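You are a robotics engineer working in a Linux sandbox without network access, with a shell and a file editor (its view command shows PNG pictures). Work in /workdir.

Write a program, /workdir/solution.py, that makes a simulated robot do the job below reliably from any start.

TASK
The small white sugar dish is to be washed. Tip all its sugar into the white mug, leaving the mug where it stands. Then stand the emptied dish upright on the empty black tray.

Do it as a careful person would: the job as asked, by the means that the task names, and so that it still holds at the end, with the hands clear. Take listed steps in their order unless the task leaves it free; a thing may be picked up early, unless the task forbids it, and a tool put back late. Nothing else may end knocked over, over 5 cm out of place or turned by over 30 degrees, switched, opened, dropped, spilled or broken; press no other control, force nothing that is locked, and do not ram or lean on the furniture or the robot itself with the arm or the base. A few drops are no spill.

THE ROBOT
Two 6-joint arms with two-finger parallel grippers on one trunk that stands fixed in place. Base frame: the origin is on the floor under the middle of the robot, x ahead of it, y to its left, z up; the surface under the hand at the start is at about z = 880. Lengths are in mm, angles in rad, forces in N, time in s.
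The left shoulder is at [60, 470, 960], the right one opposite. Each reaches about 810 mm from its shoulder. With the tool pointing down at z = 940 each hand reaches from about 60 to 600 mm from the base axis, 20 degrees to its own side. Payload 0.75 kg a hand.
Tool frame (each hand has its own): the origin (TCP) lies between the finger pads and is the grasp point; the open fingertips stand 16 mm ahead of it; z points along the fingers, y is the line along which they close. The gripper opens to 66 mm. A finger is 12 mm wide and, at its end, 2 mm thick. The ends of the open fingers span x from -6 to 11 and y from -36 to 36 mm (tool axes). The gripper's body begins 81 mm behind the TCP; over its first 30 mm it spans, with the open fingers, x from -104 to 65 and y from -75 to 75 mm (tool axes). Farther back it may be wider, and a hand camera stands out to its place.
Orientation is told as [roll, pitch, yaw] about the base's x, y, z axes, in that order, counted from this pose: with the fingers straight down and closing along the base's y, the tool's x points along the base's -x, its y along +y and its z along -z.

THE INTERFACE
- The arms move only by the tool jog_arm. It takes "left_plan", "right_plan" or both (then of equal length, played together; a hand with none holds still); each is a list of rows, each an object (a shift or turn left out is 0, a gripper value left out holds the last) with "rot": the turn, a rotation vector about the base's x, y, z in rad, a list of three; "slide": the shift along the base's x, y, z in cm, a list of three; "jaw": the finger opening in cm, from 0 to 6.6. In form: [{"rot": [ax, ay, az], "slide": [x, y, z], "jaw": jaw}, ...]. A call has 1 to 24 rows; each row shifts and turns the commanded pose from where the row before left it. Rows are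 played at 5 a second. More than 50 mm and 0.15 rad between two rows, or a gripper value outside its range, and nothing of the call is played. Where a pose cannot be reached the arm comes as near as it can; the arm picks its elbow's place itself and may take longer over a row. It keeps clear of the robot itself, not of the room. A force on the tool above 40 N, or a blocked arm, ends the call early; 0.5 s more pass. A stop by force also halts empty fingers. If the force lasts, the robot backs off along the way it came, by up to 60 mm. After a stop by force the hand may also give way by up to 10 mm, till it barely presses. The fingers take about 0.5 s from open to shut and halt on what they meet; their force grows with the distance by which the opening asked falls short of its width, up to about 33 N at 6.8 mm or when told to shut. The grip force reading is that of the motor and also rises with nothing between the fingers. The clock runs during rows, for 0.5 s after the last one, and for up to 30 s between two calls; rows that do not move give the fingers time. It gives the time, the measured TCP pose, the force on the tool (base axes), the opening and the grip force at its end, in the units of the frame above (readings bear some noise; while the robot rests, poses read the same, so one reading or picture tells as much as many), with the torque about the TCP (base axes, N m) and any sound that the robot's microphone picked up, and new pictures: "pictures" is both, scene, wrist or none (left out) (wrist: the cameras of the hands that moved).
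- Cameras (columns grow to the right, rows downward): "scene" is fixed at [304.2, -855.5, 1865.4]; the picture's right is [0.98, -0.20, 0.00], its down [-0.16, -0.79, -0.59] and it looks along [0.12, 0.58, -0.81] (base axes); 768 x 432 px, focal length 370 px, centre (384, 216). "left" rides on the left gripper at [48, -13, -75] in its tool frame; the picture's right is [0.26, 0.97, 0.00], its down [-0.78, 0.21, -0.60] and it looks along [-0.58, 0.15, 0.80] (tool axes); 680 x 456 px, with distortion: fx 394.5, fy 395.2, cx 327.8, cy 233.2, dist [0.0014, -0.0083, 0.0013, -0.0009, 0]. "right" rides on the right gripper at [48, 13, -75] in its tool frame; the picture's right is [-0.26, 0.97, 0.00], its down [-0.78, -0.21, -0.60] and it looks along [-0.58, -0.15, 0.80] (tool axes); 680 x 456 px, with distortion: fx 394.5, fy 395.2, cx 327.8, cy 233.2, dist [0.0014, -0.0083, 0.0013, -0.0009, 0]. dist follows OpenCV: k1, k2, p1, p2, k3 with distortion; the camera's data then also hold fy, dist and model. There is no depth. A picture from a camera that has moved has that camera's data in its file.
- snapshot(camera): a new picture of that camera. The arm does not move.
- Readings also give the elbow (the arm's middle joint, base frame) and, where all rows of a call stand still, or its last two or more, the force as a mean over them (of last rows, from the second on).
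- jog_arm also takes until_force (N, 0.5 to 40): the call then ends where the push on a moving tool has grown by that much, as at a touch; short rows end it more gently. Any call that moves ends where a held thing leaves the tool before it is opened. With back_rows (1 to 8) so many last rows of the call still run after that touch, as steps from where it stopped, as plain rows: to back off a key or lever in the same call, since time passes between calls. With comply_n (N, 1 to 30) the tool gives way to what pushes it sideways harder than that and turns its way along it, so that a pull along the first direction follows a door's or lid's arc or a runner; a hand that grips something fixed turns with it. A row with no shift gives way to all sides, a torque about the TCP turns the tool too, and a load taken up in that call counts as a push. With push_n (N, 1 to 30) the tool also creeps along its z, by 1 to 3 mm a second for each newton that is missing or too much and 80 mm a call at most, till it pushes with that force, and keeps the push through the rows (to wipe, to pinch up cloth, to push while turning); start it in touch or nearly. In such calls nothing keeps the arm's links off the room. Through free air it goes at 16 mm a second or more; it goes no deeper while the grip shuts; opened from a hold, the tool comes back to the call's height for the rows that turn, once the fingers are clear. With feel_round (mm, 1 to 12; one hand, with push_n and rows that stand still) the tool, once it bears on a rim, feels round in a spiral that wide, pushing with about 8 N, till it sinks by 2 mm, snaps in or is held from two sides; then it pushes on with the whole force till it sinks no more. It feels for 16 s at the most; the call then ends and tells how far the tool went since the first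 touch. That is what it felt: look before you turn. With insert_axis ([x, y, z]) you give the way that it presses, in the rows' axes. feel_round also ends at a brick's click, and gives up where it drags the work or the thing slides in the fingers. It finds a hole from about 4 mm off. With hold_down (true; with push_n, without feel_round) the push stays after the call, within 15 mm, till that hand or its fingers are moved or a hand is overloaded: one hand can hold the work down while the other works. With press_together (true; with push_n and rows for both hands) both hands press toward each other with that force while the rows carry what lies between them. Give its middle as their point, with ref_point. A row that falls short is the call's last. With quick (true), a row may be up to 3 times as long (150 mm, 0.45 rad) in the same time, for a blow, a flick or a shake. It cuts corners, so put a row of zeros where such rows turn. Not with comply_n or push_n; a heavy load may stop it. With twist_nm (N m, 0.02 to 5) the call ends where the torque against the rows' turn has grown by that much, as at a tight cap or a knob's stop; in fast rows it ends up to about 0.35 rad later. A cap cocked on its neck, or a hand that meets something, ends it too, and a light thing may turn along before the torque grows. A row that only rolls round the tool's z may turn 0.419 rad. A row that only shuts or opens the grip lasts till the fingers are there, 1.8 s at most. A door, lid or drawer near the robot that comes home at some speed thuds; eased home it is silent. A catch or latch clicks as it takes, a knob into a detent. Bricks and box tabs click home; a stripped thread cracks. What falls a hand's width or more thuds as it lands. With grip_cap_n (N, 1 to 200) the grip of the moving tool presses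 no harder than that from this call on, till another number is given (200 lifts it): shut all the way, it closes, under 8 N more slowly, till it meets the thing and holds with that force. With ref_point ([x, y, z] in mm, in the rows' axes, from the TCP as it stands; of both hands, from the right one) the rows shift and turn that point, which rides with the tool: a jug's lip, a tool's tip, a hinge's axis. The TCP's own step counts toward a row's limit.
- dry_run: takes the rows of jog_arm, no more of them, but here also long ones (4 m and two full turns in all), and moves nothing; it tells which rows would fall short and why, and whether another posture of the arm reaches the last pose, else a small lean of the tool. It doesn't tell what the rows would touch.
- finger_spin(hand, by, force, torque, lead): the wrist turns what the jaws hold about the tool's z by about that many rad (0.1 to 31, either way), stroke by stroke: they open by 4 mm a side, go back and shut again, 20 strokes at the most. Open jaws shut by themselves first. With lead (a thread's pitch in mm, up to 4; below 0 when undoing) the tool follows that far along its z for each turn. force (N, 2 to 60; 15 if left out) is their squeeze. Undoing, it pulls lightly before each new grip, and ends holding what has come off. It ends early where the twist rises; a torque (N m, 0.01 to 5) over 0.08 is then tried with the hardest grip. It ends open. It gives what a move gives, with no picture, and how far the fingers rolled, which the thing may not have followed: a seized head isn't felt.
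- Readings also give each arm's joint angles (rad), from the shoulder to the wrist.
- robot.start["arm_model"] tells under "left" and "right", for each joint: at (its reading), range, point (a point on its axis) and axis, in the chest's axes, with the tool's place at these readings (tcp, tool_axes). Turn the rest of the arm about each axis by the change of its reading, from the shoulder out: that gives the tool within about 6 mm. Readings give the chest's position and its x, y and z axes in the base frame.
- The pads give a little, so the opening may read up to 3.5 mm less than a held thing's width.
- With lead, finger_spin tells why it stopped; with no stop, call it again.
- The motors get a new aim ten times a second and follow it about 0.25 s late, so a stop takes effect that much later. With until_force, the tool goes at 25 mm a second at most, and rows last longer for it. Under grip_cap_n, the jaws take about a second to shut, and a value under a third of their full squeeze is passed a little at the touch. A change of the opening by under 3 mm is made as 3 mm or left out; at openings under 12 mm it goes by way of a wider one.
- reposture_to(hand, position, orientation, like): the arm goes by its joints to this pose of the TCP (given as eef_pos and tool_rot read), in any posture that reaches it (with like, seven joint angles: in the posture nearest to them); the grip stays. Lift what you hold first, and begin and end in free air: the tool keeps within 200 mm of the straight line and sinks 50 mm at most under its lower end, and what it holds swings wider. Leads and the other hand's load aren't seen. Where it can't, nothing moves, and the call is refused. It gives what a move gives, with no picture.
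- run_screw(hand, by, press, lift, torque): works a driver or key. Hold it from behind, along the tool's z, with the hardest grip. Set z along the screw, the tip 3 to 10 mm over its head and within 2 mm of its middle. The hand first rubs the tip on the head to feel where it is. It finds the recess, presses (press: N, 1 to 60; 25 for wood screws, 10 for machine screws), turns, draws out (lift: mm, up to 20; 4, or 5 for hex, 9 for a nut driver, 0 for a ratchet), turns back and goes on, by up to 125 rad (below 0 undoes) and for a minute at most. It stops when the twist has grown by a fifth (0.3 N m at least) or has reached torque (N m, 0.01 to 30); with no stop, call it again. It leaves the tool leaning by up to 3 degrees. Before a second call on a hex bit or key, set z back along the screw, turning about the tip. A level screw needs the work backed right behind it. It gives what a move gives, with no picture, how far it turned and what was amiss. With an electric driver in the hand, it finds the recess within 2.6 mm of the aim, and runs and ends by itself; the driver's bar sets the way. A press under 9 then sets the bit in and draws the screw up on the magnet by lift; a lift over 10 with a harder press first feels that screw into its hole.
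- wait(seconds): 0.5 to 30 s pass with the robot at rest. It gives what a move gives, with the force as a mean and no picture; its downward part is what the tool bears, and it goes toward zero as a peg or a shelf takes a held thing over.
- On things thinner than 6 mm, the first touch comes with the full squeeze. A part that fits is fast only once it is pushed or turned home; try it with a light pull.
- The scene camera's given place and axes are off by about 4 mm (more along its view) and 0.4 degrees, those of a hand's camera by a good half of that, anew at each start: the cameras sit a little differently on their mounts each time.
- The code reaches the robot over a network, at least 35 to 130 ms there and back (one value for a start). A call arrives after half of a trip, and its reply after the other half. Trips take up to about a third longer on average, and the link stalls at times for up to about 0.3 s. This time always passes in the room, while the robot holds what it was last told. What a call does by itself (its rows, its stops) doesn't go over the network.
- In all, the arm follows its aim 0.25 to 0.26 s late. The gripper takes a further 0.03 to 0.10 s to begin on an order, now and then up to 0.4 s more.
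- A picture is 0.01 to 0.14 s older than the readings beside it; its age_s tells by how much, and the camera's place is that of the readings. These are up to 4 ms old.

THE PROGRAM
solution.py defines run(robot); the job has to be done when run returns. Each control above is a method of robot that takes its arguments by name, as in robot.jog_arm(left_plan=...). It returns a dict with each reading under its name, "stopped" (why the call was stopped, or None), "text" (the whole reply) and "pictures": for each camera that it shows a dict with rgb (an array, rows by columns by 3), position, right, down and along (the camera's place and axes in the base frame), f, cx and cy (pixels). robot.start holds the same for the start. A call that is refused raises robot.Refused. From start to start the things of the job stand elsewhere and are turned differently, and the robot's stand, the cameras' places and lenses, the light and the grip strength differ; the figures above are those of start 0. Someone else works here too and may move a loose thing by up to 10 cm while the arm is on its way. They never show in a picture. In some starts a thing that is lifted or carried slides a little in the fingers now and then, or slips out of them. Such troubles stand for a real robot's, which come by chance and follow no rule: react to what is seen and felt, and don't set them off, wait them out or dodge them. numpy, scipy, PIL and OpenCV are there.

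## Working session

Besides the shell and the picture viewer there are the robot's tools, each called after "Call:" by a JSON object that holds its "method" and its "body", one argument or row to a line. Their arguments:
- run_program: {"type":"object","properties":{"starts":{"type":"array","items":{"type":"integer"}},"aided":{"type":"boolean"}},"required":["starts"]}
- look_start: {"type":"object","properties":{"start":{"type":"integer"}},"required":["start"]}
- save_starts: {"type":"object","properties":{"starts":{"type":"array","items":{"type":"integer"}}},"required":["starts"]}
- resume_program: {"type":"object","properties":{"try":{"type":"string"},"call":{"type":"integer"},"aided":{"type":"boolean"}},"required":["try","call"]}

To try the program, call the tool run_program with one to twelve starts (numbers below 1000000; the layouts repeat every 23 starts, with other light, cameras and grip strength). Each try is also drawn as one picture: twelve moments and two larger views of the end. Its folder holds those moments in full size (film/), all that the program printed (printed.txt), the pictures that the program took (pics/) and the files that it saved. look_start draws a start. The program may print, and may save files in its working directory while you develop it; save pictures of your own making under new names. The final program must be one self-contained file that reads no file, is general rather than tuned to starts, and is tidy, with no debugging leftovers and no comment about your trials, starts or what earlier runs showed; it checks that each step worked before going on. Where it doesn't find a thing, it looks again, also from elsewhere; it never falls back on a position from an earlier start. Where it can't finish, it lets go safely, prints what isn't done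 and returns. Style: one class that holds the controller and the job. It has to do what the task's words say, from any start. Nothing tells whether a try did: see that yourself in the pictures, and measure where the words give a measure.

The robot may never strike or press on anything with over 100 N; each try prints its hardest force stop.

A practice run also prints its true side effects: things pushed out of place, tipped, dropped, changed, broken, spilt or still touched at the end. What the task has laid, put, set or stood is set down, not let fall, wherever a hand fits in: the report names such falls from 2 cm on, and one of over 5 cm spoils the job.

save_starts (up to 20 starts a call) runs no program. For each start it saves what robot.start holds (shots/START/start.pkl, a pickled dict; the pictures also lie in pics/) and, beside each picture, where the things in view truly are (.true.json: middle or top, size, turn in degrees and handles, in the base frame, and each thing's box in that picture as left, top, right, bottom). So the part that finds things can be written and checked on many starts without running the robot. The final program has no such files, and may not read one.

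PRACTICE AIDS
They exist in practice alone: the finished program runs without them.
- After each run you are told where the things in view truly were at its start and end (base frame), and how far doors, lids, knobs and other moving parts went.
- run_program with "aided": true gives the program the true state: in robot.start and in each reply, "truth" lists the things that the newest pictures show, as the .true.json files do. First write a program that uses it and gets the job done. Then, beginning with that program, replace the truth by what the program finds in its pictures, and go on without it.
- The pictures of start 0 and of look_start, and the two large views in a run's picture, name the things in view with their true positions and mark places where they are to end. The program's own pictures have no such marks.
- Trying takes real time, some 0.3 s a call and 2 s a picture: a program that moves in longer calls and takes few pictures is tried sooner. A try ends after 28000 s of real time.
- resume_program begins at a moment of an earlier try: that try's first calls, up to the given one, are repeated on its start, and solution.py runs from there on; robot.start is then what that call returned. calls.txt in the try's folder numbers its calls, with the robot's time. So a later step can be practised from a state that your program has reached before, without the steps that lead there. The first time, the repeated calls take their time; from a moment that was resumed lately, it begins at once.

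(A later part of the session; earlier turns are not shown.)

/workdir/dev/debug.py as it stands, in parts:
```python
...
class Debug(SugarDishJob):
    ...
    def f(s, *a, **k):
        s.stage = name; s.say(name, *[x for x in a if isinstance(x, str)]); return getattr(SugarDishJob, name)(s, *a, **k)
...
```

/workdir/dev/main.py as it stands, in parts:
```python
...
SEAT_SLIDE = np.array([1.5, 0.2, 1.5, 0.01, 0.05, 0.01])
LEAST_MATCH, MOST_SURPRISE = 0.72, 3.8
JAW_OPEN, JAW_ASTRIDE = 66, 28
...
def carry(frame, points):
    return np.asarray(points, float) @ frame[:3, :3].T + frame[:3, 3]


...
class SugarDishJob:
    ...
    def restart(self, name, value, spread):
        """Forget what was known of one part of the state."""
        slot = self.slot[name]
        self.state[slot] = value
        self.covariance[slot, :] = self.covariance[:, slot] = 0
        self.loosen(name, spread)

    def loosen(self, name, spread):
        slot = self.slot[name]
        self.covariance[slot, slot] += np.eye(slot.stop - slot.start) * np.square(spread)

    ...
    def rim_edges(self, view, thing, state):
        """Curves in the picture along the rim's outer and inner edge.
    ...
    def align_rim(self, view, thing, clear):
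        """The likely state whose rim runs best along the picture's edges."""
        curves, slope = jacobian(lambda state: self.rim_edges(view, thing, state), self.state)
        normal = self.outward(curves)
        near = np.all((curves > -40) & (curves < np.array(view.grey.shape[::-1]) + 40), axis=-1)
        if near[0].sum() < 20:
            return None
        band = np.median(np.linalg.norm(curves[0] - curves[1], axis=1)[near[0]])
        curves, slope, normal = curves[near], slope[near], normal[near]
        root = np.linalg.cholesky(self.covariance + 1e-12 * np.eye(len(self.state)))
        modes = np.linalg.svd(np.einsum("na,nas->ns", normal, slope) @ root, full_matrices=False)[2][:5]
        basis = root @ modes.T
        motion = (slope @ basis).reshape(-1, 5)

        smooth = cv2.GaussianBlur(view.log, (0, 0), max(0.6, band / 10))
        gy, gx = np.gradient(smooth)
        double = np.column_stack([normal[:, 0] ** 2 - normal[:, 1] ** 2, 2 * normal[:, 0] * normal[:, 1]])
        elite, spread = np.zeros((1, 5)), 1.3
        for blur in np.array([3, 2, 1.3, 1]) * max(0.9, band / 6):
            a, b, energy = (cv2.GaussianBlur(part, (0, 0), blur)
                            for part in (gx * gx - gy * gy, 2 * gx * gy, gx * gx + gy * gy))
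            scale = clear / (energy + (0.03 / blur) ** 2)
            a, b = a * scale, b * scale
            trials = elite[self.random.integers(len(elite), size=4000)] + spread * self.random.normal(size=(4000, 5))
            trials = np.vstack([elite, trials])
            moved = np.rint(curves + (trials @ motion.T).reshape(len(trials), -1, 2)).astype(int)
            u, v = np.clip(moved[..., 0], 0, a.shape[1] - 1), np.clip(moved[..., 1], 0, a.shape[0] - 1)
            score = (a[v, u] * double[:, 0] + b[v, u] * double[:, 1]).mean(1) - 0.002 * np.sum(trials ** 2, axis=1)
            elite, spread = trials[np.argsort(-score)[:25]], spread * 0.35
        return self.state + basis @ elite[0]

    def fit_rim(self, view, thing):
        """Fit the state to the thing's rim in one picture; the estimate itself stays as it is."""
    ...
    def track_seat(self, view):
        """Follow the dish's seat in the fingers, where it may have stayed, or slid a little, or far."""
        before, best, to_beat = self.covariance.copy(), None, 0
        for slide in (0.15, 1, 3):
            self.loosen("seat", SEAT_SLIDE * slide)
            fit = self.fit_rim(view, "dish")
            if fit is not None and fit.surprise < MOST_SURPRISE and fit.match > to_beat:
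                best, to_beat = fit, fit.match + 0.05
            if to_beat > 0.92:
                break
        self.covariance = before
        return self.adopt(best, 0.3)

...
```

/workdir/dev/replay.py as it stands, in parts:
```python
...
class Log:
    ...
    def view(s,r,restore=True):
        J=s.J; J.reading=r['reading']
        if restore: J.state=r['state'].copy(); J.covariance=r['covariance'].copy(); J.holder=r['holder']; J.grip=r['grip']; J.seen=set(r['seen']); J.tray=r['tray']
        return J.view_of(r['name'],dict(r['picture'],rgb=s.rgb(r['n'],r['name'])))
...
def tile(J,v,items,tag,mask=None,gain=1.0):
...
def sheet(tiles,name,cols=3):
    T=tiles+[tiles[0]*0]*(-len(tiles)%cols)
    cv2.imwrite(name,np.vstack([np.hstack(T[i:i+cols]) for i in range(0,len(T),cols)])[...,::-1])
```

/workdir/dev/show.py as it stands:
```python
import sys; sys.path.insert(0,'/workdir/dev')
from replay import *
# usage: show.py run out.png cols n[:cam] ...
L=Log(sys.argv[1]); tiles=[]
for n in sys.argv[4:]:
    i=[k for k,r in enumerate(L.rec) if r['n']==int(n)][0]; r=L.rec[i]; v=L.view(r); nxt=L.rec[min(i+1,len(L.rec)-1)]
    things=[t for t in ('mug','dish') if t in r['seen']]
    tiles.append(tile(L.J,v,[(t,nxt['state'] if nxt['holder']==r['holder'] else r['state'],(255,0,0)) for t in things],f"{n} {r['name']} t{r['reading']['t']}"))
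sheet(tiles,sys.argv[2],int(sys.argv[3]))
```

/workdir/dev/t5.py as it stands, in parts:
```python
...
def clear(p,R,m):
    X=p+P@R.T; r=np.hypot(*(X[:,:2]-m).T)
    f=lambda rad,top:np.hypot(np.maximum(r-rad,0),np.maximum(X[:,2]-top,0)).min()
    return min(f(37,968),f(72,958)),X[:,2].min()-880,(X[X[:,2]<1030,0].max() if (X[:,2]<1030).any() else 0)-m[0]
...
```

Call:
{"method": "run_program", "body": {
  "starts": [52,46,51,28,54,55,56,57,58,59,60,61],
  "aided": true
}}

```text
start 52: the program ran to its end; ended at 108 s after 87 calls; force stops 0; side effects: none; picture: runs/020_start52/film.png
truly, at the start (base frame, mm): sugar dish middle [370.0, 92.0, 903.0], turned 127.0 degrees; mug middle [601.0, -173.0, 924.0], turned 29.0 degrees; black tray top [417.0, -528.0, 884.0], turned -75.0 degrees; kettle switch middle [633.0, 413.0, 918.0], turned to 0.0 degrees (shut 0.0, open 14.0); serving tray middle [417.0, -528.0, 889.0], turned -75.0 degrees; kettle lid middle [731.0, 465.0, 1095.0], turned to -0.0 degrees (shut 0.0, open 82.0)
truly, at the end (base frame, mm): sugar dish middle [428.0, -525.0, 906.0], turned 61.0 degrees; mug middle [601.0, -173.0, 924.0], turned 29.0 degrees; black tray top [417.0, -528.0, 884.0], turned -76.0 degrees; serving tray middle [417.0, -528.0, 889.0], turned -76.0 degrees
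truly, parts that move: kettle switch turns from 0 (shut) to 14 (open) degrees: 0 at the start, 0 to 0 on the way, 0 at the end; kettle lid turns from 0 (shut) to 82 (open) degrees: -0 at the start, -0 to -0 on the way, -0 at the end; top drawer slides from 0 (shut) to 370 (open) mm: 0 at the start, 0 to 0 on the way, 0 at the end; spray bottle trigger turns from 0 (shut) to 20 (open) degrees: -0 at the start, -0 to -0 on the way, -0 at the end
Done: the sugar is in the mug and the dish stands on the black tray.
F 29;

start 46: the program ran to its end; ended at 148 s after 122 calls; force stops 0; side effects: none; picture: runs/020_start46/film.png
truly, at the start (base frame, mm): sugar dish middle [484.0, 147.0, 903.0], turned 118.0 degrees; mug middle [506.0, -192.0, 924.0], turned 153.0 degrees; black tray top [495.0, -514.0, 884.0], turned -13.0 degrees; kettle switch middle [634.0, 412.0, 918.0], turned to 0.0 degrees (shut 0.0, open 14.0); kettle lid middle [731.0, 464.0, 1095.0], turned to -0.0 degrees (shut 0.0, open 82.0); serving tray middle [495.0, -514.0, 889.0], turned -13.0 degrees
truly, at the end (base frame, mm): sugar dish middle [494.0, -515.0, 906.0], turned 61.0 degrees; mug middle [506.0, -192.0, 924.0], turned 153.0 degrees; black tray top [495.0, -514.0, 884.0], turned -13.0 degrees; serving tray middle [495.0, -514.0, 889.0], turned -13.0 degrees
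truly, parts that move: kettle switch turns from 0 (shut) to 14 (open) degrees: 0 at the start, 0 to 0 on the way, 0 at the end; kettle lid turns from 0 (shut) to 82 (open) degrees: -0 at the start, -0 to -0 on the way, -0 at the end; top drawer slides from 0 (shut) to 370 (open) mm: 0 at the start, 0 to 0 on the way, 0 at the end; spray bottle trigger turns from 0 (shut) to 20 (open) degrees: -0 at the start, -0 to -0 on the way, -0 at the end
Done: the sugar is in the mug and the dish stands on the black tray.
F 28;

start 51: the program ran to its end; ended at 153 s after 120 calls; force stops 0; side effects: none; picture: runs/020_start51/film.png
truly, at the start (base frame, mm): sugar dish middle [470.0, 189.0, 903.0], turned 152.0 degrees; mug middle [432.0, -153.0, 924.0], turned -98.0 degrees; black tray top [487.0, -468.0, 884.0], turned 99.0 degrees; kettle switch middle [634.0, 462.0, 918.0], turned to 0.0 degrees (shut 0.0, open 14.0)
truly, at the end (base frame, mm): sugar dish middle [510.0, -458.0, 906.0], turned 80.0 degrees; mug middle [432.0, -153.0, 924.0], turned -98.0 degrees; black tray top [487.0, -468.0, 884.0], turned 99.0 degrees; serving tray middle [487.0, -468.0, 889.0], turned 99.0 degrees
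truly, parts that move: kettle switch turns from 0 (shut) to 14 (open) degrees: 0 at the start, 0 to 0 on the way, 0 at the end; kettle lid turns from 0 (shut) to 82 (open) degrees: -0 at the start, -0 to -0 on the way, -0 at the end; top drawer slides from 0 (shut) to 370 (open) mm: 0 at the start, 0 to 0 on the way, 0 at the end
Done: the sugar is in the mug and the dish stands on the black tray.
F 32; seat lost @107; seat lost @111

start 28: the program ran to its end; ended at 197 s after 151 calls; force stops 0; side effects: none; picture: runs/020_start28/film.png
truly, at the start (base frame, mm): sugar dish middle [470.0, 189.0, 903.0], turned 152.0 degrees; mug middle [432.0, -153.0, 924.0], turned -98.0 degrees; black tray top [487.0, -468.0, 884.0], turned 99.0 degrees; kettle switch middle [634.0, 462.0, 918.0], turned to 0.0 degrees (shut 0.0, open 14.0)
truly, at the end (base frame, mm): sugar dish middle [496.0, -464.0, 906.0], turned 90.0 degrees; mug middle [432.0, -153.0, 924.0], turned -98.0 degrees; black tray top [487.0, -468.0, 884.0], turned 99.0 degrees; serving tray middle [487.0, -468.0, 889.0], turned 99.0 degrees
truly, parts that move: kettle switch turns from 0 (shut) to 14 (open) degrees: 0 at the start, 0 to 0 on the way, 0 at the end; kettle lid turns from 0 (shut) to 82 (open) degrees: -0 at the start, -0 to -0 on the way, -0 at the end; top drawer slides from 0 (shut) to 370 (open) mm: 0 at the start, 0 to 0 on the way, 0 at the end
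Setback: the dish has slipped from the fingers.
Done: the sugar is in the mug and the dish stands on the black tray.
F 30; seat lost @24; slide z-1 r-2 @26; seat lost @62; slide z1 r-8 @139

start 54: the program ran to its end; ended at 105 s after 86 calls; force stops 0; side effects: none; picture: runs/020_start54/film.png
truly, at the start (base frame, mm): sugar dish middle [303.0, 117.0, 903.0], turned 0.0 degrees; mug middle [337.0, -171.0, 924.0], turned -167.0 degrees; black tray top [428.0, -432.0, 884.0], turned -76.0 degrees; kettle switch middle [583.0, 463.0, 918.0], turned to 0.0 degrees (shut 0.0, open 14.0); kettle lid middle [681.0, 515.0, 1095.0], turned to -0.0 degrees (shut 0.0, open 82.0); serving tray middle [428.0, -432.0, 889.0], turned -76.0 degrees; kettle middle [680.0, 487.0, 994.0], turned -90.0 degrees
truly, at the end (base frame, mm): sugar dish middle [436.0, -433.0, 906.0], turned -63.0 degrees; mug middle [337.0, -171.0, 924.0], turned -167.0 degrees; black tray top [428.0, -432.0, 884.0], turned -76.0 degrees; serving tray middle [428.0, -432.0, 889.0], turned -76.0 degrees
truly, parts that move: kettle switch turns from 0 (shut) to 14 (open) degrees: 0 at the start, 0 to 0 on the way, 0 at the end; kettle lid turns from 0 (shut) to 82 (open) degrees: -0 at the start, -0 to -0 on the way, -0 at the end; top drawer slides from 0 (shut) to 370 (open) mm: 0 at the start, 0 to 0 on the way, 0 at the end
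Done: the sugar is in the mug and the dish stands on the black tray.
F 31;

start 55: the program ran to its end; ended at 155 s after 123 calls; force stops 0; side effects: none; picture: runs/020_start55/film.png
truly, at the start (base frame, mm): sugar dish middle [385.0, 175.0, 903.0], turned -140.0 degrees; mug middle [440.0, -172.0, 924.0], turned -166.0 degrees; black tray top [490.0, -496.0, 884.0], turned 26.0 degrees; kettle switch middle [633.0, 463.0, 918.0], turned to 0.0 degrees (shut 0.0, open 14.0)
truly, at the end (base frame, mm): sugar dish middle [497.0, -481.0, 906.0], turned 155.0 degrees; mug middle [440.0, -172.0, 924.0], turned -166.0 degrees; black tray top [490.0, -496.0, 884.0], turned 26.0 degrees; serving tray middle [490.0, -496.0, 889.0], turned 26.0 degrees
truly, parts that move: kettle switch turns from 0 (shut) to 14 (open) degrees: 0 at the start, 0 to 0 on the way, 0 at the end; kettle lid turns from 0 (shut) to 82 (open) degrees: -0 at the start, -0 to -0 on the way, -0 at the end; top drawer slides from 0 (shut) to 370 (open) mm: 0 at the start, 0 to 0 on the way, 0 at the end
Done: the sugar is in the mug and the dish stands on the black tray.
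F 30;

start 56: the program ran to its end; ended at 113 s after 89 calls; force stops 0; side effects: none; picture: runs/020_start56/film.png
truly, at the start (base frame, mm): sugar dish middle [381.0, 12.0, 903.0], turned 67.0 degrees; mug middle [393.0, -130.0, 924.0], turned -98.0 degrees; black tray top [506.0, -466.0, 884.0], turned 101.0 degrees; kettle switch middle [634.0, 412.0, 918.0], turned to 0.0 degrees (shut 0.0, open 14.0); serving tray middle [506.0, -466.0, 889.0], turned 101.0 degrees
truly, at the end (base frame, mm): sugar dish middle [503.0, -448.0, 906.0], turned 31.0 degrees; mug middle [393.0, -130.0, 924.0], turned -98.0 degrees; black tray top [506.0, -466.0, 884.0], turned 101.0 degrees; serving tray middle [506.0, -466.0, 889.0], turned 101.0 degrees
truly, parts that move: kettle switch turns from 0 (shut) to 14 (open) degrees: 0 at the start, 0 to 0 on the way, 0 at the end; top drawer slides from 0 (shut) to 370 (open) mm: 0 at the start, 0 to 0 on the way, 0 at the end
Done: the sugar is in the mug and the dish stands on the black tray.
F 27; seat lost @54; slide z6 r-13 @56; slide z-2 r-4 @58; slide z4 r-7 @71

start 57: the program ran to its end; ended at 142 s after 115 calls; force stops 0; side effects: none; picture: runs/020_start57/film.png
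truly, at the start (base frame, mm): sugar dish middle [516.0, 100.0, 903.0], turned 68.0 degrees; mug middle [516.0, -104.0, 924.0], turned 139.0 degrees; black tray top [472.0, -385.0, 884.0], turned 178.0 degrees; kettle switch middle [633.0, 413.0, 918.0], turned to 0.0 degrees (shut 0.0, open 14.0); serving tray middle [472.0, -385.0, 889.0], turned 178.0 degrees
truly, at the end (base frame, mm): sugar dish middle [485.0, -383.0, 906.0], turned 11.0 degrees; mug middle [516.0, -104.0, 924.0], turned 139.0 degrees; black tray top [472.0, -385.0, 884.0], turned 178.0 degrees; serving tray middle [472.0, -385.0, 889.0], turned 178.0 degrees
truly, parts that move: kettle switch turns from 0 (shut) to 14 (open) degrees: 0 at the start, 0 to 0 on the way, 0 at the end; kettle lid turns from 0 (shut) to 82 (open) degrees: -0 at the start, -0 to -0 on the way, -0 at the end; top drawer slides from 0 (shut) to 370 (open) mm: 0 at the start, 0 to 0 on the way, 0 at the end; spray bottle trigger turns from 0 (shut) to 20 (open) degrees: -0 at the start, -0 to -0 on the way, -0 at the end
Done: the sugar is in the mug and the dish stands on the black tray.
F 29; seat lost @21; seat lost @23; slide z1 r0 @25

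start 58: the program ran to its end; ended at 144 s after 117 calls; force stops 0; side effects: none; picture: runs/020_start58/film.png
truly, at the start (base frame, mm): sugar dish middle [506.0, 125.0, 903.0], turned 84.0 degrees; mug middle [409.0, -228.0, 924.0], turned 175.0 degrees; black tray top [501.0, -473.0, 884.0], turned -24.0 degrees; kettle switch middle [634.0, 412.0, 918.0], turned to 0.0 degrees (shut 0.0, open 14.0)
truly, at the end (base frame, mm): sugar dish middle [501.0, -467.0, 906.0], turned 23.0 degrees; mug middle [409.0, -228.0, 924.0], turned 175.0 degrees; black tray top [501.0, -473.0, 884.0], turned -24.0 degrees; serving tray middle [501.0, -473.0, 889.0], turned -24.0 degrees
truly, parts that move: kettle switch turns from 0 (shut) to 14 (open) degrees: 0 at the start, 0 to 0 on the way, 0 at the end; kettle lid turns from 0 (shut) to 82 (open) degrees: -0 at the start, -0 to -0 on the way, -0 at the end; top drawer slides from 0 (shut) to 370 (open) mm: 0 at the start, 0 to 0 on the way, 0 at the end
Done: the sugar is in the mug and the dish stands on the black tray.
F 30; seat lost @21; seat lost @23; slide z5 r-3 @25; slide z1 r-3 @29; slide z-0 r-4 @66

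start 59: the program ran to its end; ended at 103 s after 83 calls; force stops 0; side effects: none; picture: runs/020_start59/film.png
truly, at the start (base frame, mm): sugar dish middle [348.0, 131.0, 903.0], turned -82.0 degrees; mug middle [467.0, -135.0, 924.0], turned -171.0 degrees; black tray top [491.0, -391.0, 884.0], turned 72.0 degrees; kettle switch middle [634.0, 462.0, 918.0], turned to 0.0 degrees (shut 0.0, open 14.0); serving tray middle [491.0, -391.0, 889.0], turned 72.0 degrees
truly, at the end (base frame, mm): sugar dish middle [506.0, -395.0, 906.0], turned -139.0 degrees; mug middle [467.0, -135.0, 924.0], turned -171.0 degrees; black tray top [491.0, -391.0, 884.0], turned 72.0 degrees; serving tray middle [491.0, -391.0, 889.0], turned 72.0 degrees
truly, parts that move: kettle switch turns from 0 (shut) to 14 (open) degrees: 0 at the start, 0 to 0 on the way, 0 at the end; top drawer slides from 0 (shut) to 370 (open) mm: 0 at the start, 0 to 0 on the way, 0 at the end; spray bottle trigger turns from 0 (shut) to 20 (open) degrees: -0 at the start, -0 to -0 on the way, -0 at the end
Done: the sugar is in the mug and the dish stands on the black tray.
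F 34;

start 60: the program ran to its end; ended at 102 s after 88 calls; force stops 0; side effects: none; picture: runs/020_start60/film.png
truly, at the start (base frame, mm): sugar dish middle [389.0, 124.0, 903.0], turned 168.0 degrees; mug middle [574.0, -202.0, 924.0], turned 34.0 degrees; black tray top [440.0, -548.0, 884.0], turned -21.0 degrees; kettle switch middle [634.0, 412.0, 918.0], turned to 0.0 degrees (shut 0.0, open 14.0); serving tray middle [440.0, -548.0, 889.0], turned -21.0 degrees
truly, at the end (base frame, mm): sugar dish middle [445.0, -531.0, 906.0], turned 92.0 degrees; mug middle [574.0, -202.0, 924.0], turned 34.0 degrees; black tray top [440.0, -548.0, 884.0], turned -21.0 degrees; serving tray middle [440.0, -548.0, 889.0], turned -21.0 degrees
truly, parts that move: kettle switch turns from 0 (shut) to 14 (open) degrees: 0 at the start, 0 to 0 on the way, 0 at the end; top drawer slides from 0 (shut) to 370 (open) mm: 0 at the start, 0 to 0 on the way, 0 at the end; spray bottle trigger turns from 0 (shut) to 20 (open) degrees: -0 at the start, -0 to -0 on the way, -0 at the end
Done: the sugar is in the mug and the dish stands on the black tray.
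F 33; slide z3 r-4 @35

start 61: the program ran to its end; ended at 105 s after 83 calls; force stops 0; side effects: none; picture: runs/020_start61/film.png
truly, at the start (base frame, mm): sugar dish middle [359.0, 159.0, 903.0], turned -70.0 degrees; mug middle [353.0, -134.0, 924.0], turned -30.0 degrees; black tray top [432.0, -440.0, 884.0], turned -100.0 degrees; kettle switch middle [584.0, 462.0, 918.0], turned to 0.0 degrees (shut 0.0, open 14.0); serving tray middle [432.0, -440.0, 889.0], turned -100.0 degrees; kettle middle [680.0, 486.0, 994.0], turned -90.0 degrees
truly, at the end (base frame, mm): sugar dish middle [431.0, -433.0, 906.0], turned -150.0 degrees; mug middle [353.0, -134.0, 924.0], turned -30.0 degrees; black tray top [432.0, -440.0, 884.0], turned -100.0 degrees; serving tray middle [432.0, -440.0, 889.0], turned -100.0 degrees
truly, parts that move: kettle switch turns from 0 (shut) to 14 (open) degrees: 0 at the start, 0 to 0 on the way, 0 at the end; top drawer slides from 0 (shut) to 370 (open) mm: 0 at the start, 0 to 0 on the way, 0 at the end
Done: the sugar is in the mug and the dish stands on the black tray.
F 33; slide z1 r-9 @71
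```

```bash
cd /workdir; for r in 57 58 28 56 51; do echo == $r; grep -h "seat" runs/020_start$r/log.txt | grep -B1 -A2 -- "seat --" | cut -c1-230; done; python dev/show.py 020_start57 /tmp/a1.png 3 21 23 25; python dev/show.py 020_start58 /tmp/a2.png 3 21 23 25; python dev/show.py 020_start56 /tmp/a3.png 3 54 56 58;  python - <<'E'
import cv2,numpy as np
cv2.imwrite('/tmp/a.png',cv2.resize(np.vstack([cv2.imread(f'/tmp/a{i}.png') for i in (1,2,3)]),None,fx=.85,fy=.85,interpolation=cv2.INTER_AREA))
E
```

```text
== 57
[ 21  26.1]   left seat --  ([ 45  47 100] s1.00 u2.1) ([ 0 22 90] s1.00 u2.1) ([32 32 63] s1.00 u2.9) [-0.2  0.  -0.3  0.   0.   0. ] err [-1.2 -1.7 -3.5] tilt 0.1/5 w 3.4 grain 0.033
[ 23  28.8]   left seat --  ([ 43  27 100] s1.00 u2.1) ([ 0 25 80] s1.00 u2.0) ([15 38 62] s1.00 u2.8) [-0.2  0.  -0.3  0.   0.   0. ] err [-1.3 -0.8 -3. ] tilt 17.5/22 w 3.4 grain 0.026
[ 25  32.2]   left seat OK  ([75 82 90] s1.00 u3.2) ([77 88 90] s1.00 u3.1) ([73 87 90] s1.00 u2.7) [ 0.3 -1.1  1.1 -3.4  0.1  2.3] err [-0.2 -2.5 -1.5] tilt 21.9/22 w 3.4 grain 0.046
[ 27  36.3]   left seat OK  ([ 82  87 100] s1.00 u0.9) [ 0.3 -1.4  0.4 -3.7 -0.5  2.3] err [-0.6 -1.7 -1.2] tilt 0.7/1 w 3.4 grain 0.031
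== 58
[ 21  25.6]   left seat --  ([  3  35 100] s0.99 u1.6) ([  3  33 100] s1.00 u1.5) ([ 8 63 73] s1.00 u2.9) [ 0.8 -0.2  1.2  0.   0.   0. ] err [ 5.9 -0.9 -1.4] tilt 0.2/1 w 4.8 grain 0.008
[ 23  28.3]   left seat --  ([48 53 95] s0.88 u2.1) ([ 18  37 100] s0.86 u2.1) ([ 32  35 100] s0.86 u2.2) [ 0.8 -0.2  1.2  0.   0.   0. ] err [ 6.5 -1.3  3.3] tilt 17.8/14 w 4.8 grain 0.000
[ 25  31.0]   left seat OK  ([ 47  57 100] s0.81 u3.3) ([ 47  47 100] s0.82 u2.8) ([78 62 45] s0.85 u2.5) [ 4.6 -0.6  6.3  0.  -3.1 -0.5] err [2.7 1.2 1.5] tilt 17.7/16 w 3.8 grain 0.350
[ 29  36.6]   left seat OK  ([23 58 57] s0.82 u3.4) ([30 72 18] s1.00 u3.7) ([ 63  78 100] s0.84 u1.4) [ 3.1 -0.2  7.2  2.3 -6.6 -1.5] err [ 5.1  0.  -1.2] tilt 4.1/4 w 3.8 grain 0.447
== 28
[ 22  28.2]   left seat OK  ([ 43  58 100] s1.00 u1.4) ([ 0 32 77] s1.00 u1.7) ([25 43 65] s1.00 u3.4) [ 0.  -0.2  2.1 -0.3  1.1  0.8] err [ 5.5 -2.2 -5.5] tilt 1.3/6 w 4.2 grain 0.153
[ 24  31.1]   left seat --  ([43 48 97] s1.00 u0.4) ([ 3 43 57] s1.00 u3.1) ([ 8 42 65] s1.00 u1.9) [ 0.  -0.2  2.1 -0.3  1.1  0.8] err [ 5.9 -1.  -4.4] tilt 18.5/23 w 3.8 grain 0.136
[ 26  34.5]   left seat OK  ([48 57 87] s1.00 u0.6) ([72 72 87] s1.00 u4.4) ([82 77 92] s1.00 u2.4) [ 1.5 -0.7  1.3 -4.2 -0.9  2.7] err [ 4.8 -1.7 -2.7] tilt 22.4/23 w 3.8 grain 0.135
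[ 29  39.8]   left seat OK  ([ 86  82 100] s0.99 u0.8) [ 1.6 -0.9  0.7 -4.3 -1.4  2.7] err [ 4.  -1.6 -3.3] tilt 0.6/1 w 3.8 grain 0.128
[ 60  83.1]   right seat OK  ([ 98  82 100] s0.98 u3.2) [ 1.   1.6  2.2  2.6  0.6 -1.9] err [ 3.9  0.9 -3.1] tilt 2.8/4 w 3.4 grain 0.162
[ 62  85.7]   right seat --  ([56 45  5] s0.98 u2.1) ([61 58 12] s0.98 u2.1) ([48 55 28] s1.00 u3.4) [ 1.   1.6  2.2  2.6  0.6 -1.9] err [ 2.8 -0.1 27.3] tilt 20.9/8 w 8.7 grain 0.361
[ 94 126.2]   right seat OK  ([ 93  70 100] s0.98 u1.3) [ 3.1  1.3  3.3 -0.1  0.5  0.4] err [ 3.   0.8 -1.5] tilt 0.7/0 w 4.9 grain 0.140
[ 96 128.8]   right seat OK  ([ 95  80 100] s0.92 u1.7) [ 3.3  1.5  2.8 -0.1 -0.   0.5] err [ 2.8  1.2 -0.9] tilt 16.7/17 w 4.9 grain 0.145
== 56
[ 52  57.8]   right seat OK  ([100  96 100] s0.94 u0.6) [ 1.5  2.3 -1.2  2.4 -1.6 -0.9] err [-6.9 -0.8  0.5] tilt 79.8/81 w 3.7 grain 0.853
[ 54  60.3]   right seat --  ([57 51 37] s0.94 u2.5) ([55 52 92] s0.99 u5.1) ([55 57 90] s0.99 u1.7) [ 1.5  2.3 -1.2  2.4 -1.6 -0.9] err [-10.1  -4.9   5.2] tilt 86.7/78 w 2.3 grain 1.000
[ 56  63.3]   right seat OK  ([56 53 35] s0.95 u2.2) ([57 53 53] s1.00 u5.3) ([53 62 98] s0.99 u2.1) [  1.1   1.6   4.4   2.7 -14.7  -1.1] err [-6.4  0.3  0.4] tilt 85.8/85 w 2.3 grain 1.000
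[ 58  66.4]   right seat OK  ([46 40 92] s0.99 u2.3) ([75 82 92] s0.98 u3.9) ([98 85 92] s0.99 u2.0) [  1.5   0.7   2.5   0.  -19.1  -0. ] err [-6.7  0.5 -0.6] tilt 101.5/101 w 2.3 grain 0.473
== 51
[101 123.4]   right seat OK  ([100  97 100] s0.98 u0.1) [ 0.8  2.6  1.   5.  -2.4 -3.1] err [ 1.  -1.3 -0.1] tilt 131.1/131 w 3.6 grain 0.021
[107 136.6]   right seat --  ([42 33 40] s0.98 u1.3) ([43 76 52] s0.96 u5.2) ([43 65 53] s1.00 u3.8) [ 0.8  2.6  1.   5.  -2.4 -3.1] err [-7.1 -2.5  3.9] tilt 0.2/12 w 2.4 grain 0.002
[111 140.0]   right seat --  ([28 38 62] s0.98 u0.7) ([25 28 57] s0.99 u4.1) ([38 63 63] s1.00 u3.4) [ 0.8  2.6  1.   5.  -2.4 -3.1] err [-6.2 -2.8  4.2] tilt 0.2/12 w 2.4 grain 0.006
```

View /tmp/a.png

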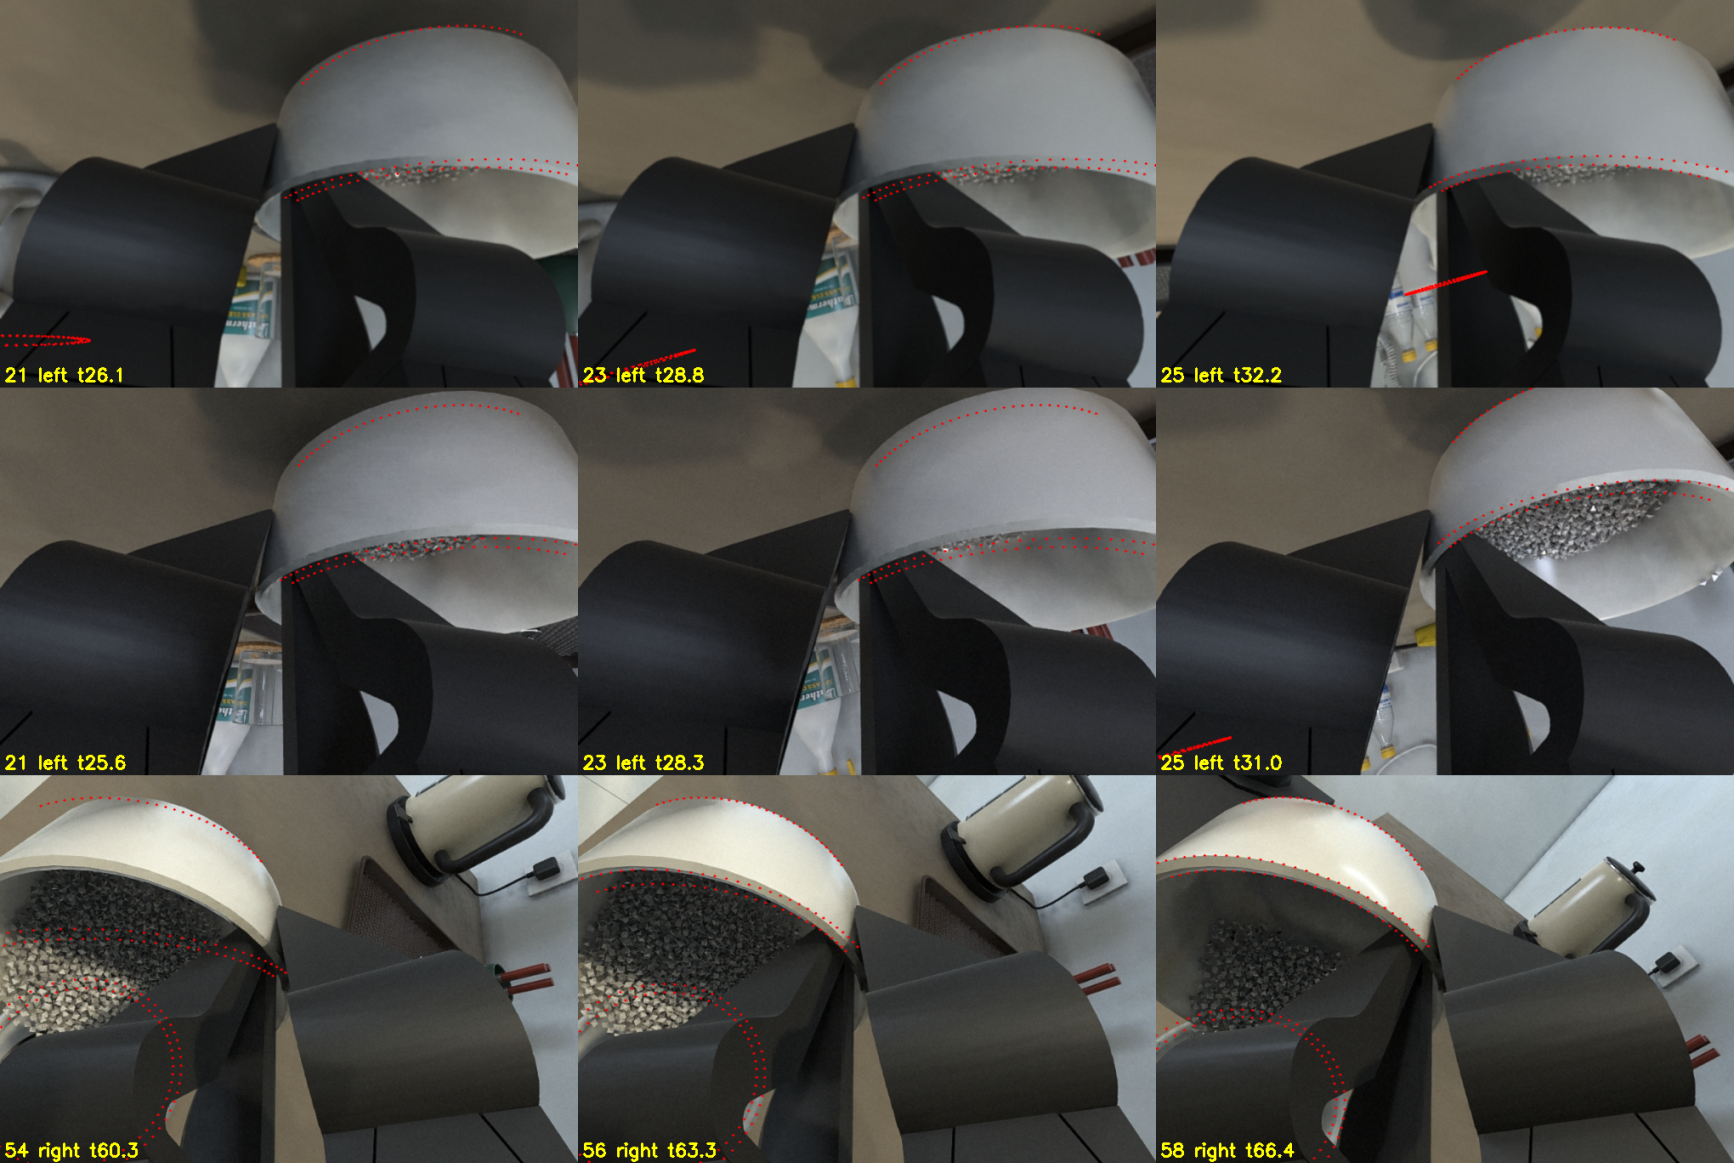

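```bash
cd /workdir; cat > dev/t24.py <<'E'
import sys,glob,os; os.environ['OMP_NUM_THREADS']='1'; os.environ['OPENBLAS_NUM_THREADS']='1'; sys.path.insert(0,'/workdir/dev')
from replay import *
import main
cv2.setNumThreads(1)
from multiprocessing import Pool
V=eval(sys.argv[1])
def one(d):
    for k,x in V.items(): setattr(main,k,np.array(x) if isinstance(x,list) else x)
    L=Log(d); J=L.J; out=[]; prev=None; fits=[]
    f0=J.fit_rim
    def fr(*a): f=f0(*a); fits.append(f.match if f is not None and f.surprise<3.8 else 0); return f
    J.fit_rim=fr
    for r in L.rec:
        if not r['holder']: prev=None; continue
        if r['name']!=r['holder']: continue
        if r['stage']=='pick' and np.all(r['state'][J.slot['seat']][3:]==0) and (prev is None or r['n']-prev>3): prev=None
        v=L.view(r,prev is None)
        if prev is None: J.restart('seat',J.state[J.slot['seat']].copy(),main.SEAT_AT_GRASP)
        prev=r['n']; fits.clear(); t0=time.process_time(); ok=J.track_seat(v); t=r['truth'].get('sugar dish')
        if not t: continue
        rim=J.rim('dish'); e=carry(rim,-Z*22.5)-t['centre']
        out.append((d,r['n'],ok,max(fits),np.degrees(np.arccos(min(1,rim[2,2])))-t['tilt'],*e,time.process_time()-t0,r['emptied']))
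    return out
if __name__=='__main__':
    ds=[d.split('/')[-1] for p in ('020_*','014_start4[2346789]','014_start5[13]','019_start4[79]','019_start53') for d in sorted(glob.glob('/workdir/runs/'+p))]
    with Pool(2) as p: R=sum(p.map(one,ds,1),[])
    A=np.array([r[2:] for r in R],float); e=np.linalg.norm(A[:,3:6],axis=1)
    print(V,len(A),'lost',int((A[:,0]==0).sum()),'match<.85',int((A[:,1]<.85).sum()),'tilt rms %.2f >3: %d >6: %d'%(np.sqrt(np.mean(A[:,2]**2)),(abs(A[:,2])>3).sum(),(abs(A[:,2])>6).sum()),'pos mean %.2f >9: %d'%(e.mean(),(e>9).sum()),'cpu %.2f'%A[:,6].mean())
    print('  ',' '.join(f"{r[0][1:3]}_{r[0][9:]}#{r[1]}{'' if r[2] else 'L'}:{r[4]:.0f}" for r in R if not r[2] or abs(r[4])>4))
E
sed -i 's/for slide in (0.15, 1, 3):/for slide in SLIDE_SIZES:/; s/^LEAST_MATCH, MOST/SLIDE_SIZES = (0.15, 1, 3)\nLEAST_MATCH, MOST/' dev/main.py
time python dev/t24.py "{}"; python dev/t24.py "dict(SEAT_AT_GRASP=[2.5,1.2,2.5,.05,.05,.04],SEAT_SLIDE=[1.5,.4,1.5,.015,.06,.015])";  python dev/t24.py "dict(SEAT_AT_GRASP=[2.5,1.2,2.5,.05,.05,.04],SEAT_SLIDE=[1.5,.4,1.5,.015,.06,.015],SLIDE_SIZES=(.15,1,2,2,2))"
```

```text
{} 459 lost 23 match<.85 48 tilt rms 1.81 >3: 24 >6: 11 pos mean 4.99 >9: 23 cpu 0.25
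   20_28#22:-5 20_28#24L:-4 20_28#62L:12 20_51#107L:-12 20_51#111L:-12 20_54#30L:0 20_54#34L:7 20_56#54L:9 20_56#71:5 20_56#76:-5 20_56#80:-5 20_57#21L:-5 20_57#23L:-4 20_58#21L:-1 20_58#23L:4 14_44#21L:-1 14_44#60L:-2 14_46#69L:-3 14_46#108L:-8 14_46#113L:-8 14_46#115L:-8 14_49#96L:-11 14_51#27L:-5 14_51#30L:-5 19_47#29L:-8 19_53#96L:-10 19_53#131L:-2
{'SEAT_AT_GRASP': [2.5, 1.2, 2.5, 0.05, 0.05, 0.04], 'SEAT_SLIDE': [1.5, 0.4, 1.5, 0.015, 0.06, 0.015]} 459 lost 27 match<.85 57 tilt rms 1.88 >3: 24 >6: 11 pos mean 5.17 >9: 37 cpu 0.24
   20_28#22L:-6 20_28#24L:-5 20_28#62L:13 20_51#107L:-12 20_51#111L:-12 20_54#30L:0 20_56#71:5 20_56#76:-5 20_56#80:-5 20_61#71L:-9 20_61#74L:9 14_43#35L:-4 14_43#39L:-4 14_44#21L:-1 14_44#60L:-2 14_44#62L:-3 14_46#28L:-5 14_46#31L:4 14_46#69L:-3 14_46#108L:-8 14_49#96L:-11 14_49#100L:10 14_51#27L:-5 14_51#30L:-4 14_53#54L:-6 19_47#29L:-7 19_47#133L:0 19_47#198L:-2 19_53#96L:-10 19_53#131L:-2
{'SEAT_AT_GRASP': [2.5, 1.2, 2.5, 0.05, 0.05, 0.04], 'SEAT_SLIDE': [1.5, 0.4, 1.5, 0.015, 0.06, 0.015], 'SLIDE_SIZES': (0.15, 1, 2, 2, 2)} 459 lost 17 match<.85 47 tilt rms 1.57 >3: 17 >6: 7 pos mean 5.11 >9: 35 cpu 0.27
   20_28#22L:-6 20_28#24L:-5 20_28#62L:11 20_51#107L:-12 20_51#111L:-12 20_56#54L:8 20_56#71:5 20_56#76:-5 20_58#23L:2 14_44#21L:-1 14_44#60L:-2 14_44#62:4 14_46#28L:-5 14_46#69L:-3 14_46#108L:-8 14_51#27L:-5 14_53#54L:-6 19_47#29L:-7 19_49#132L:-2 19_53#131L:-2
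real	1m5.656s
user	1m55.659s
sys	0m7.600s
```

```bash
cd /workdir; cat > dev/t25.py <<'E'
import sys; sys.path.insert(0,'/workdir/dev')
from replay import *
import main
tiles=[]
for run,n,ref in [('020_start57',21,27),('020_start28',22,29),('020_start51',107,None),('014_start44',60,None),('014_start46',69,None),('020_start56',71,None)]:
    L=Log(run); J=L.J; r=[r for r in L.rec if r['n']==n][0]; v=L.view(r); J.loosen('seat',SEAT_SLIDE*(1 if ref or n<70 else 3))
    clear=np.pad(np.ones_like(v.grey)[6:, 6:], 3)
    a=J.align_rim(v,'dish',clear); f=J.fit_rim(v,'dish'); k=[1,1,1,57.3,57.3,57.3]
    print(run,n,'align',a[J.slot['seat']]*k,'fit',f.state[J.slot['seat']]*k,f.parts*100,f.surprise)
    t=tile(J,v,[('dish',a,(0,255,0)),('dish',f.state,(255,0,0))],f'{run} {n}')
    x=0 if r['name']=='right' else 280
    tiles.append(cv2.resize(t[:280,x:x+400],None,fx=1.5,fy=1.5,interpolation=cv2.INTER_CUBIC))
sheet(tiles,'/tmp/a.png',3)
E
python dev/t25.py
```

```text
020_start57 21 align [-0.8  0.1  5.7  0.   4.8  1.4] fit [ 0.3 -0.4  4.  -1.5  3.8  2.2] [  3.3  40.  100. ] 2.580756534023678
020_start28 22 align [-0.2  0.2  5.9  0.1  4.1  1.2] fit [-0.3  0.1  4.3  0.7  3.   0.5] [20.  43.3 80. ] 2.0066262517322113
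020_start51 107 align [  0.    1.3   4.5   1.9 -13.7  -1.5] fit [ -0.3   2.4   5.   -0.8 -14.   -1.3] [33.3 61.7 65. ] 3.815758286158214
014_start44 60 align [-0.1 -0.8  6.4 -3.2  1.9  0.9] fit [ 0.2  0.6  2.8 -1.8 -0.8  0.7] [24.1 36.2 95. ] 1.3898901177535894
014_start46 69 align [  1.3   2.    3.3  -0.4 -10.5   0.4] fit [ 1.8  1.8  3.3 -0.6 -9.2  0.6] [81.8 50.8 59.3] 2.9185744402135425
020_start56 71 align [  1.2   0.3   8.6  -0.6 -25.6   0.2] fit [  1.7   1.1   6.8  -0.4 -26.4   0.3] [91.7 71.7 50. ] 1.534897772642293
```

View /tmp/a.png

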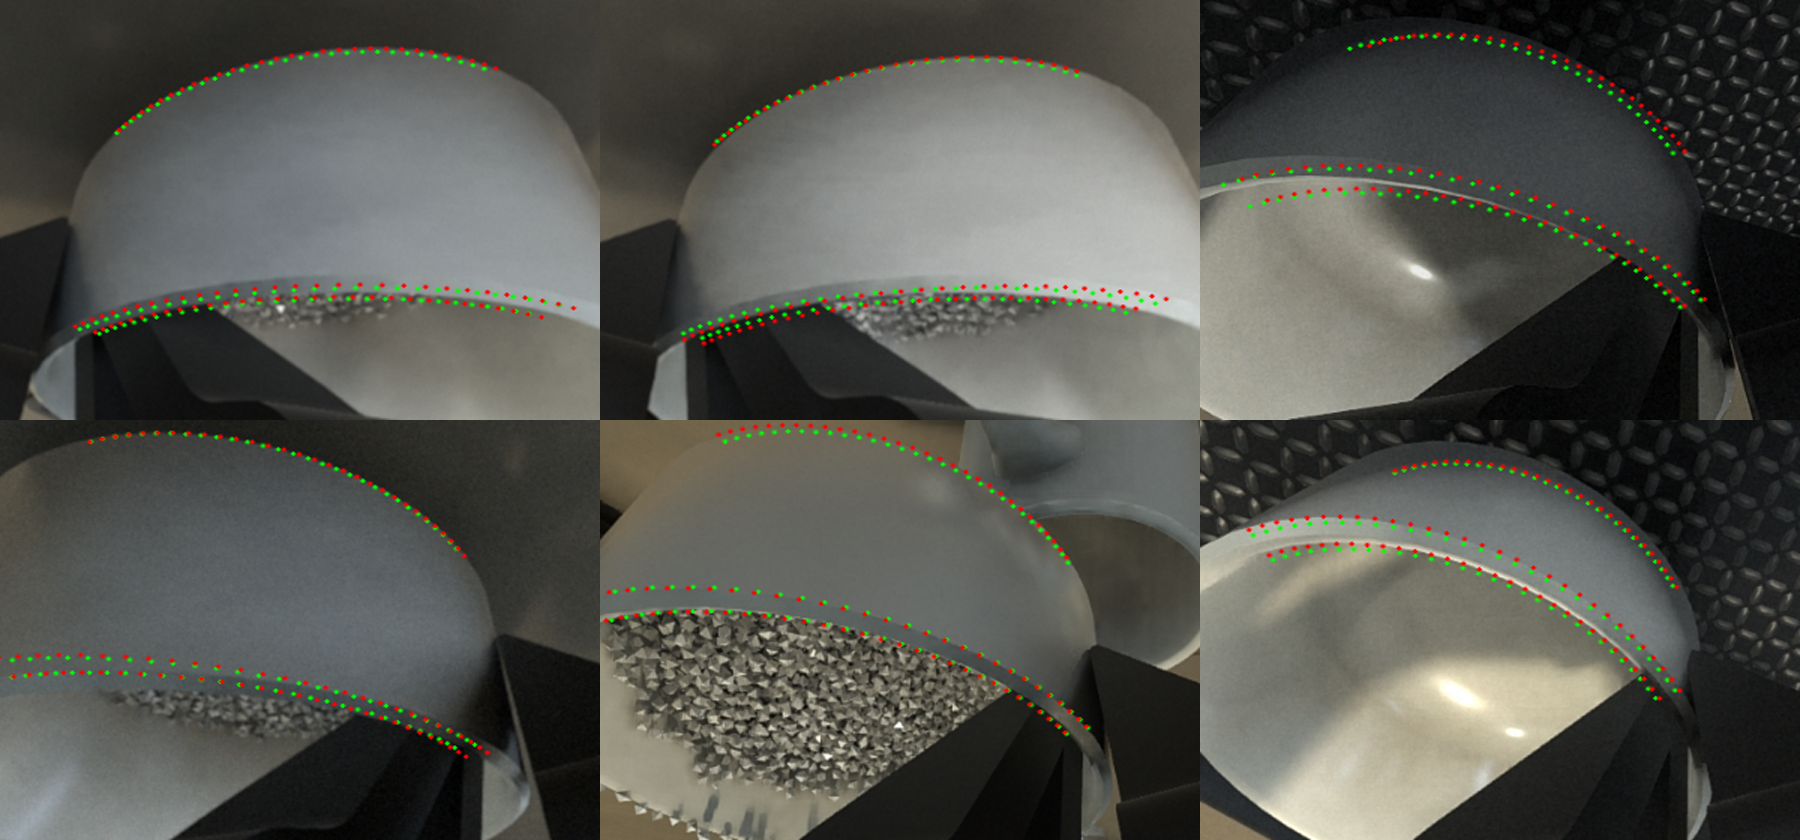

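```bash
cd /workdir; cp dev/main.py dev/main_v5.py; python - <<'E'
s=open('dev/main.py').read()
def rep(a,b,n=1):
    global s
    assert s.count(a)==n,(a,s.count(a)); s=s.replace(a,b)
rep("""        modes = np.linalg.svd(np.einsum("na,nas->ns", normal, slope) @ root, full_matrices=False)[2][:5]
        basis = root @ modes.T
""","""        _, sizes, modes = np.linalg.svd(np.einsum("na,nas->ns", normal, slope) @ root, full_matrices=False)
        basis, stride = root @ modes[:5].T, sizes[:5] / np.sqrt(len(curves))
""")
rep("""        for blur in np.array([3, 2, 1.3, 1]) * max(0.9, band / 6):""","""        for blur in np.array(BLURS) * max(0.9, band / 6):""")
rep("""            elite, spread = trials[np.argsort(-score)[:25]], spread * 0.35
""","""            elite, spread = trials[np.argsort(-score)[:25]], np.minimum(SP1, SP2 * blur / stride)
            curves = self.rim_edges(view, thing, self.state + basis @ elite[0])[near] - (motion @ elite[0]).reshape(-1, 2)
""")
rep("SLIDE_SIZES = (0.15, 1, 3)\n","SLIDE_SIZES = (0.15, 1, 3)\nBLURS, SP1, SP2 = (3, 2, 1.3, 1), 0.8, 0.5\n")
open('dev/main.py','w').write(s)
E
W="SEAT_AT_GRASP=[2.5,1.2,2.5,.05,.05,.04],SEAT_SLIDE=[1.5,.4,1.5,.015,.06,.015]"
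python dev/t24.py "{}"; python dev/t24.py "dict($W)"; python dev/t24.py "dict($W,BLURS=(3,2,1.3,0.8,0.5))"; python dev/t24.py "dict($W,BLURS=(2,1.3,0.8,0.5),SP2=1)"; python dev/t24.py "dict($W,BLURS=(3,1.5,1,0.6,0.4),SP2=0.8,SP1=0.6)"
```

```text
{} 459 lost 13 match<.85 31 tilt rms 1.13 >3: 9 >6: 1 pos mean 4.88 >9: 22 cpu 0.19
   20_28#22L:-6 20_28#24L:-5 20_28#62L:13 20_56#71:5 20_56#76:-5 20_56#80L:-5 20_57#21L:-5 20_58#21L:-1 20_58#23L:4 14_42#41L:1 14_44#21L:-1 14_44#60L:-2 14_44#62L:-3 14_46#69L:-3 19_53#131L:-2
{'SEAT_AT_GRASP': [2.5, 1.2, 2.5, 0.05, 0.05, 0.04], 'SEAT_SLIDE': [1.5, 0.4, 1.5, 0.015, 0.06, 0.015]} 459 lost 10 match<.85 33 tilt rms 1.09 >3: 5 >6: 1 pos mean 4.96 >9: 29 cpu 0.20
   20_28#24L:-1 20_28#62L:14 20_56#71:5 20_56#76:-4 20_57#23L:-3 14_44#21L:-1 14_44#60L:-2 14_44#62L:-3 14_46#69L:-3 14_47#28L:-0 19_47#130L:-2 19_53#131L:-2
{'SEAT_AT_GRASP': [2.5, 1.2, 2.5, 0.05, 0.05, 0.04], 'SEAT_SLIDE': [1.5, 0.4, 1.5, 0.015, 0.06, 0.015], 'BLURS': (3, 2, 1.3, 0.8, 0.5)} 459 lost 5 match<.85 21 tilt rms 1.03 >3: 5 >6: 1 pos mean 4.84 >9: 22 cpu 0.21
   20_28#62L:14 20_56#71:5 20_58#21:4 20_58#23L:-0 14_42#39L:-4 14_46#69L:-3 19_53#131L:-2
{'SEAT_AT_GRASP': [2.5, 1.2, 2.5, 0.05, 0.05, 0.04], 'SEAT_SLIDE': [1.5, 0.4, 1.5, 0.015, 0.06, 0.015], 'BLURS': (2, 1.3, 0.8, 0.5), 'SP2': 1} 459 lost 3 match<.85 17 tilt rms 0.97 >3: 2 >6: 1 pos mean 4.81 >9: 21 cpu 0.18
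   20_28#62L:14 14_46#69L:-3 19_53#131L:-2
{'SEAT_AT_GRASP': [2.5, 1.2, 2.5, 0.05, 0.05, 0.04], 'SEAT_SLIDE': [1.5, 0.4, 1.5, 0.015, 0.06, 0.015], 'BLURS': (3, 1.5, 1, 0.6, 0.4), 'SP2': 0.8, 'SP1': 0.6} 459 lost 3 match<.85 15 tilt rms 0.98 >3: 2 >6: 1 pos mean 4.80 >9: 21 cpu 0.22
   20_28#62L:14 14_46#69L:-3 19_53#131L:-2
```

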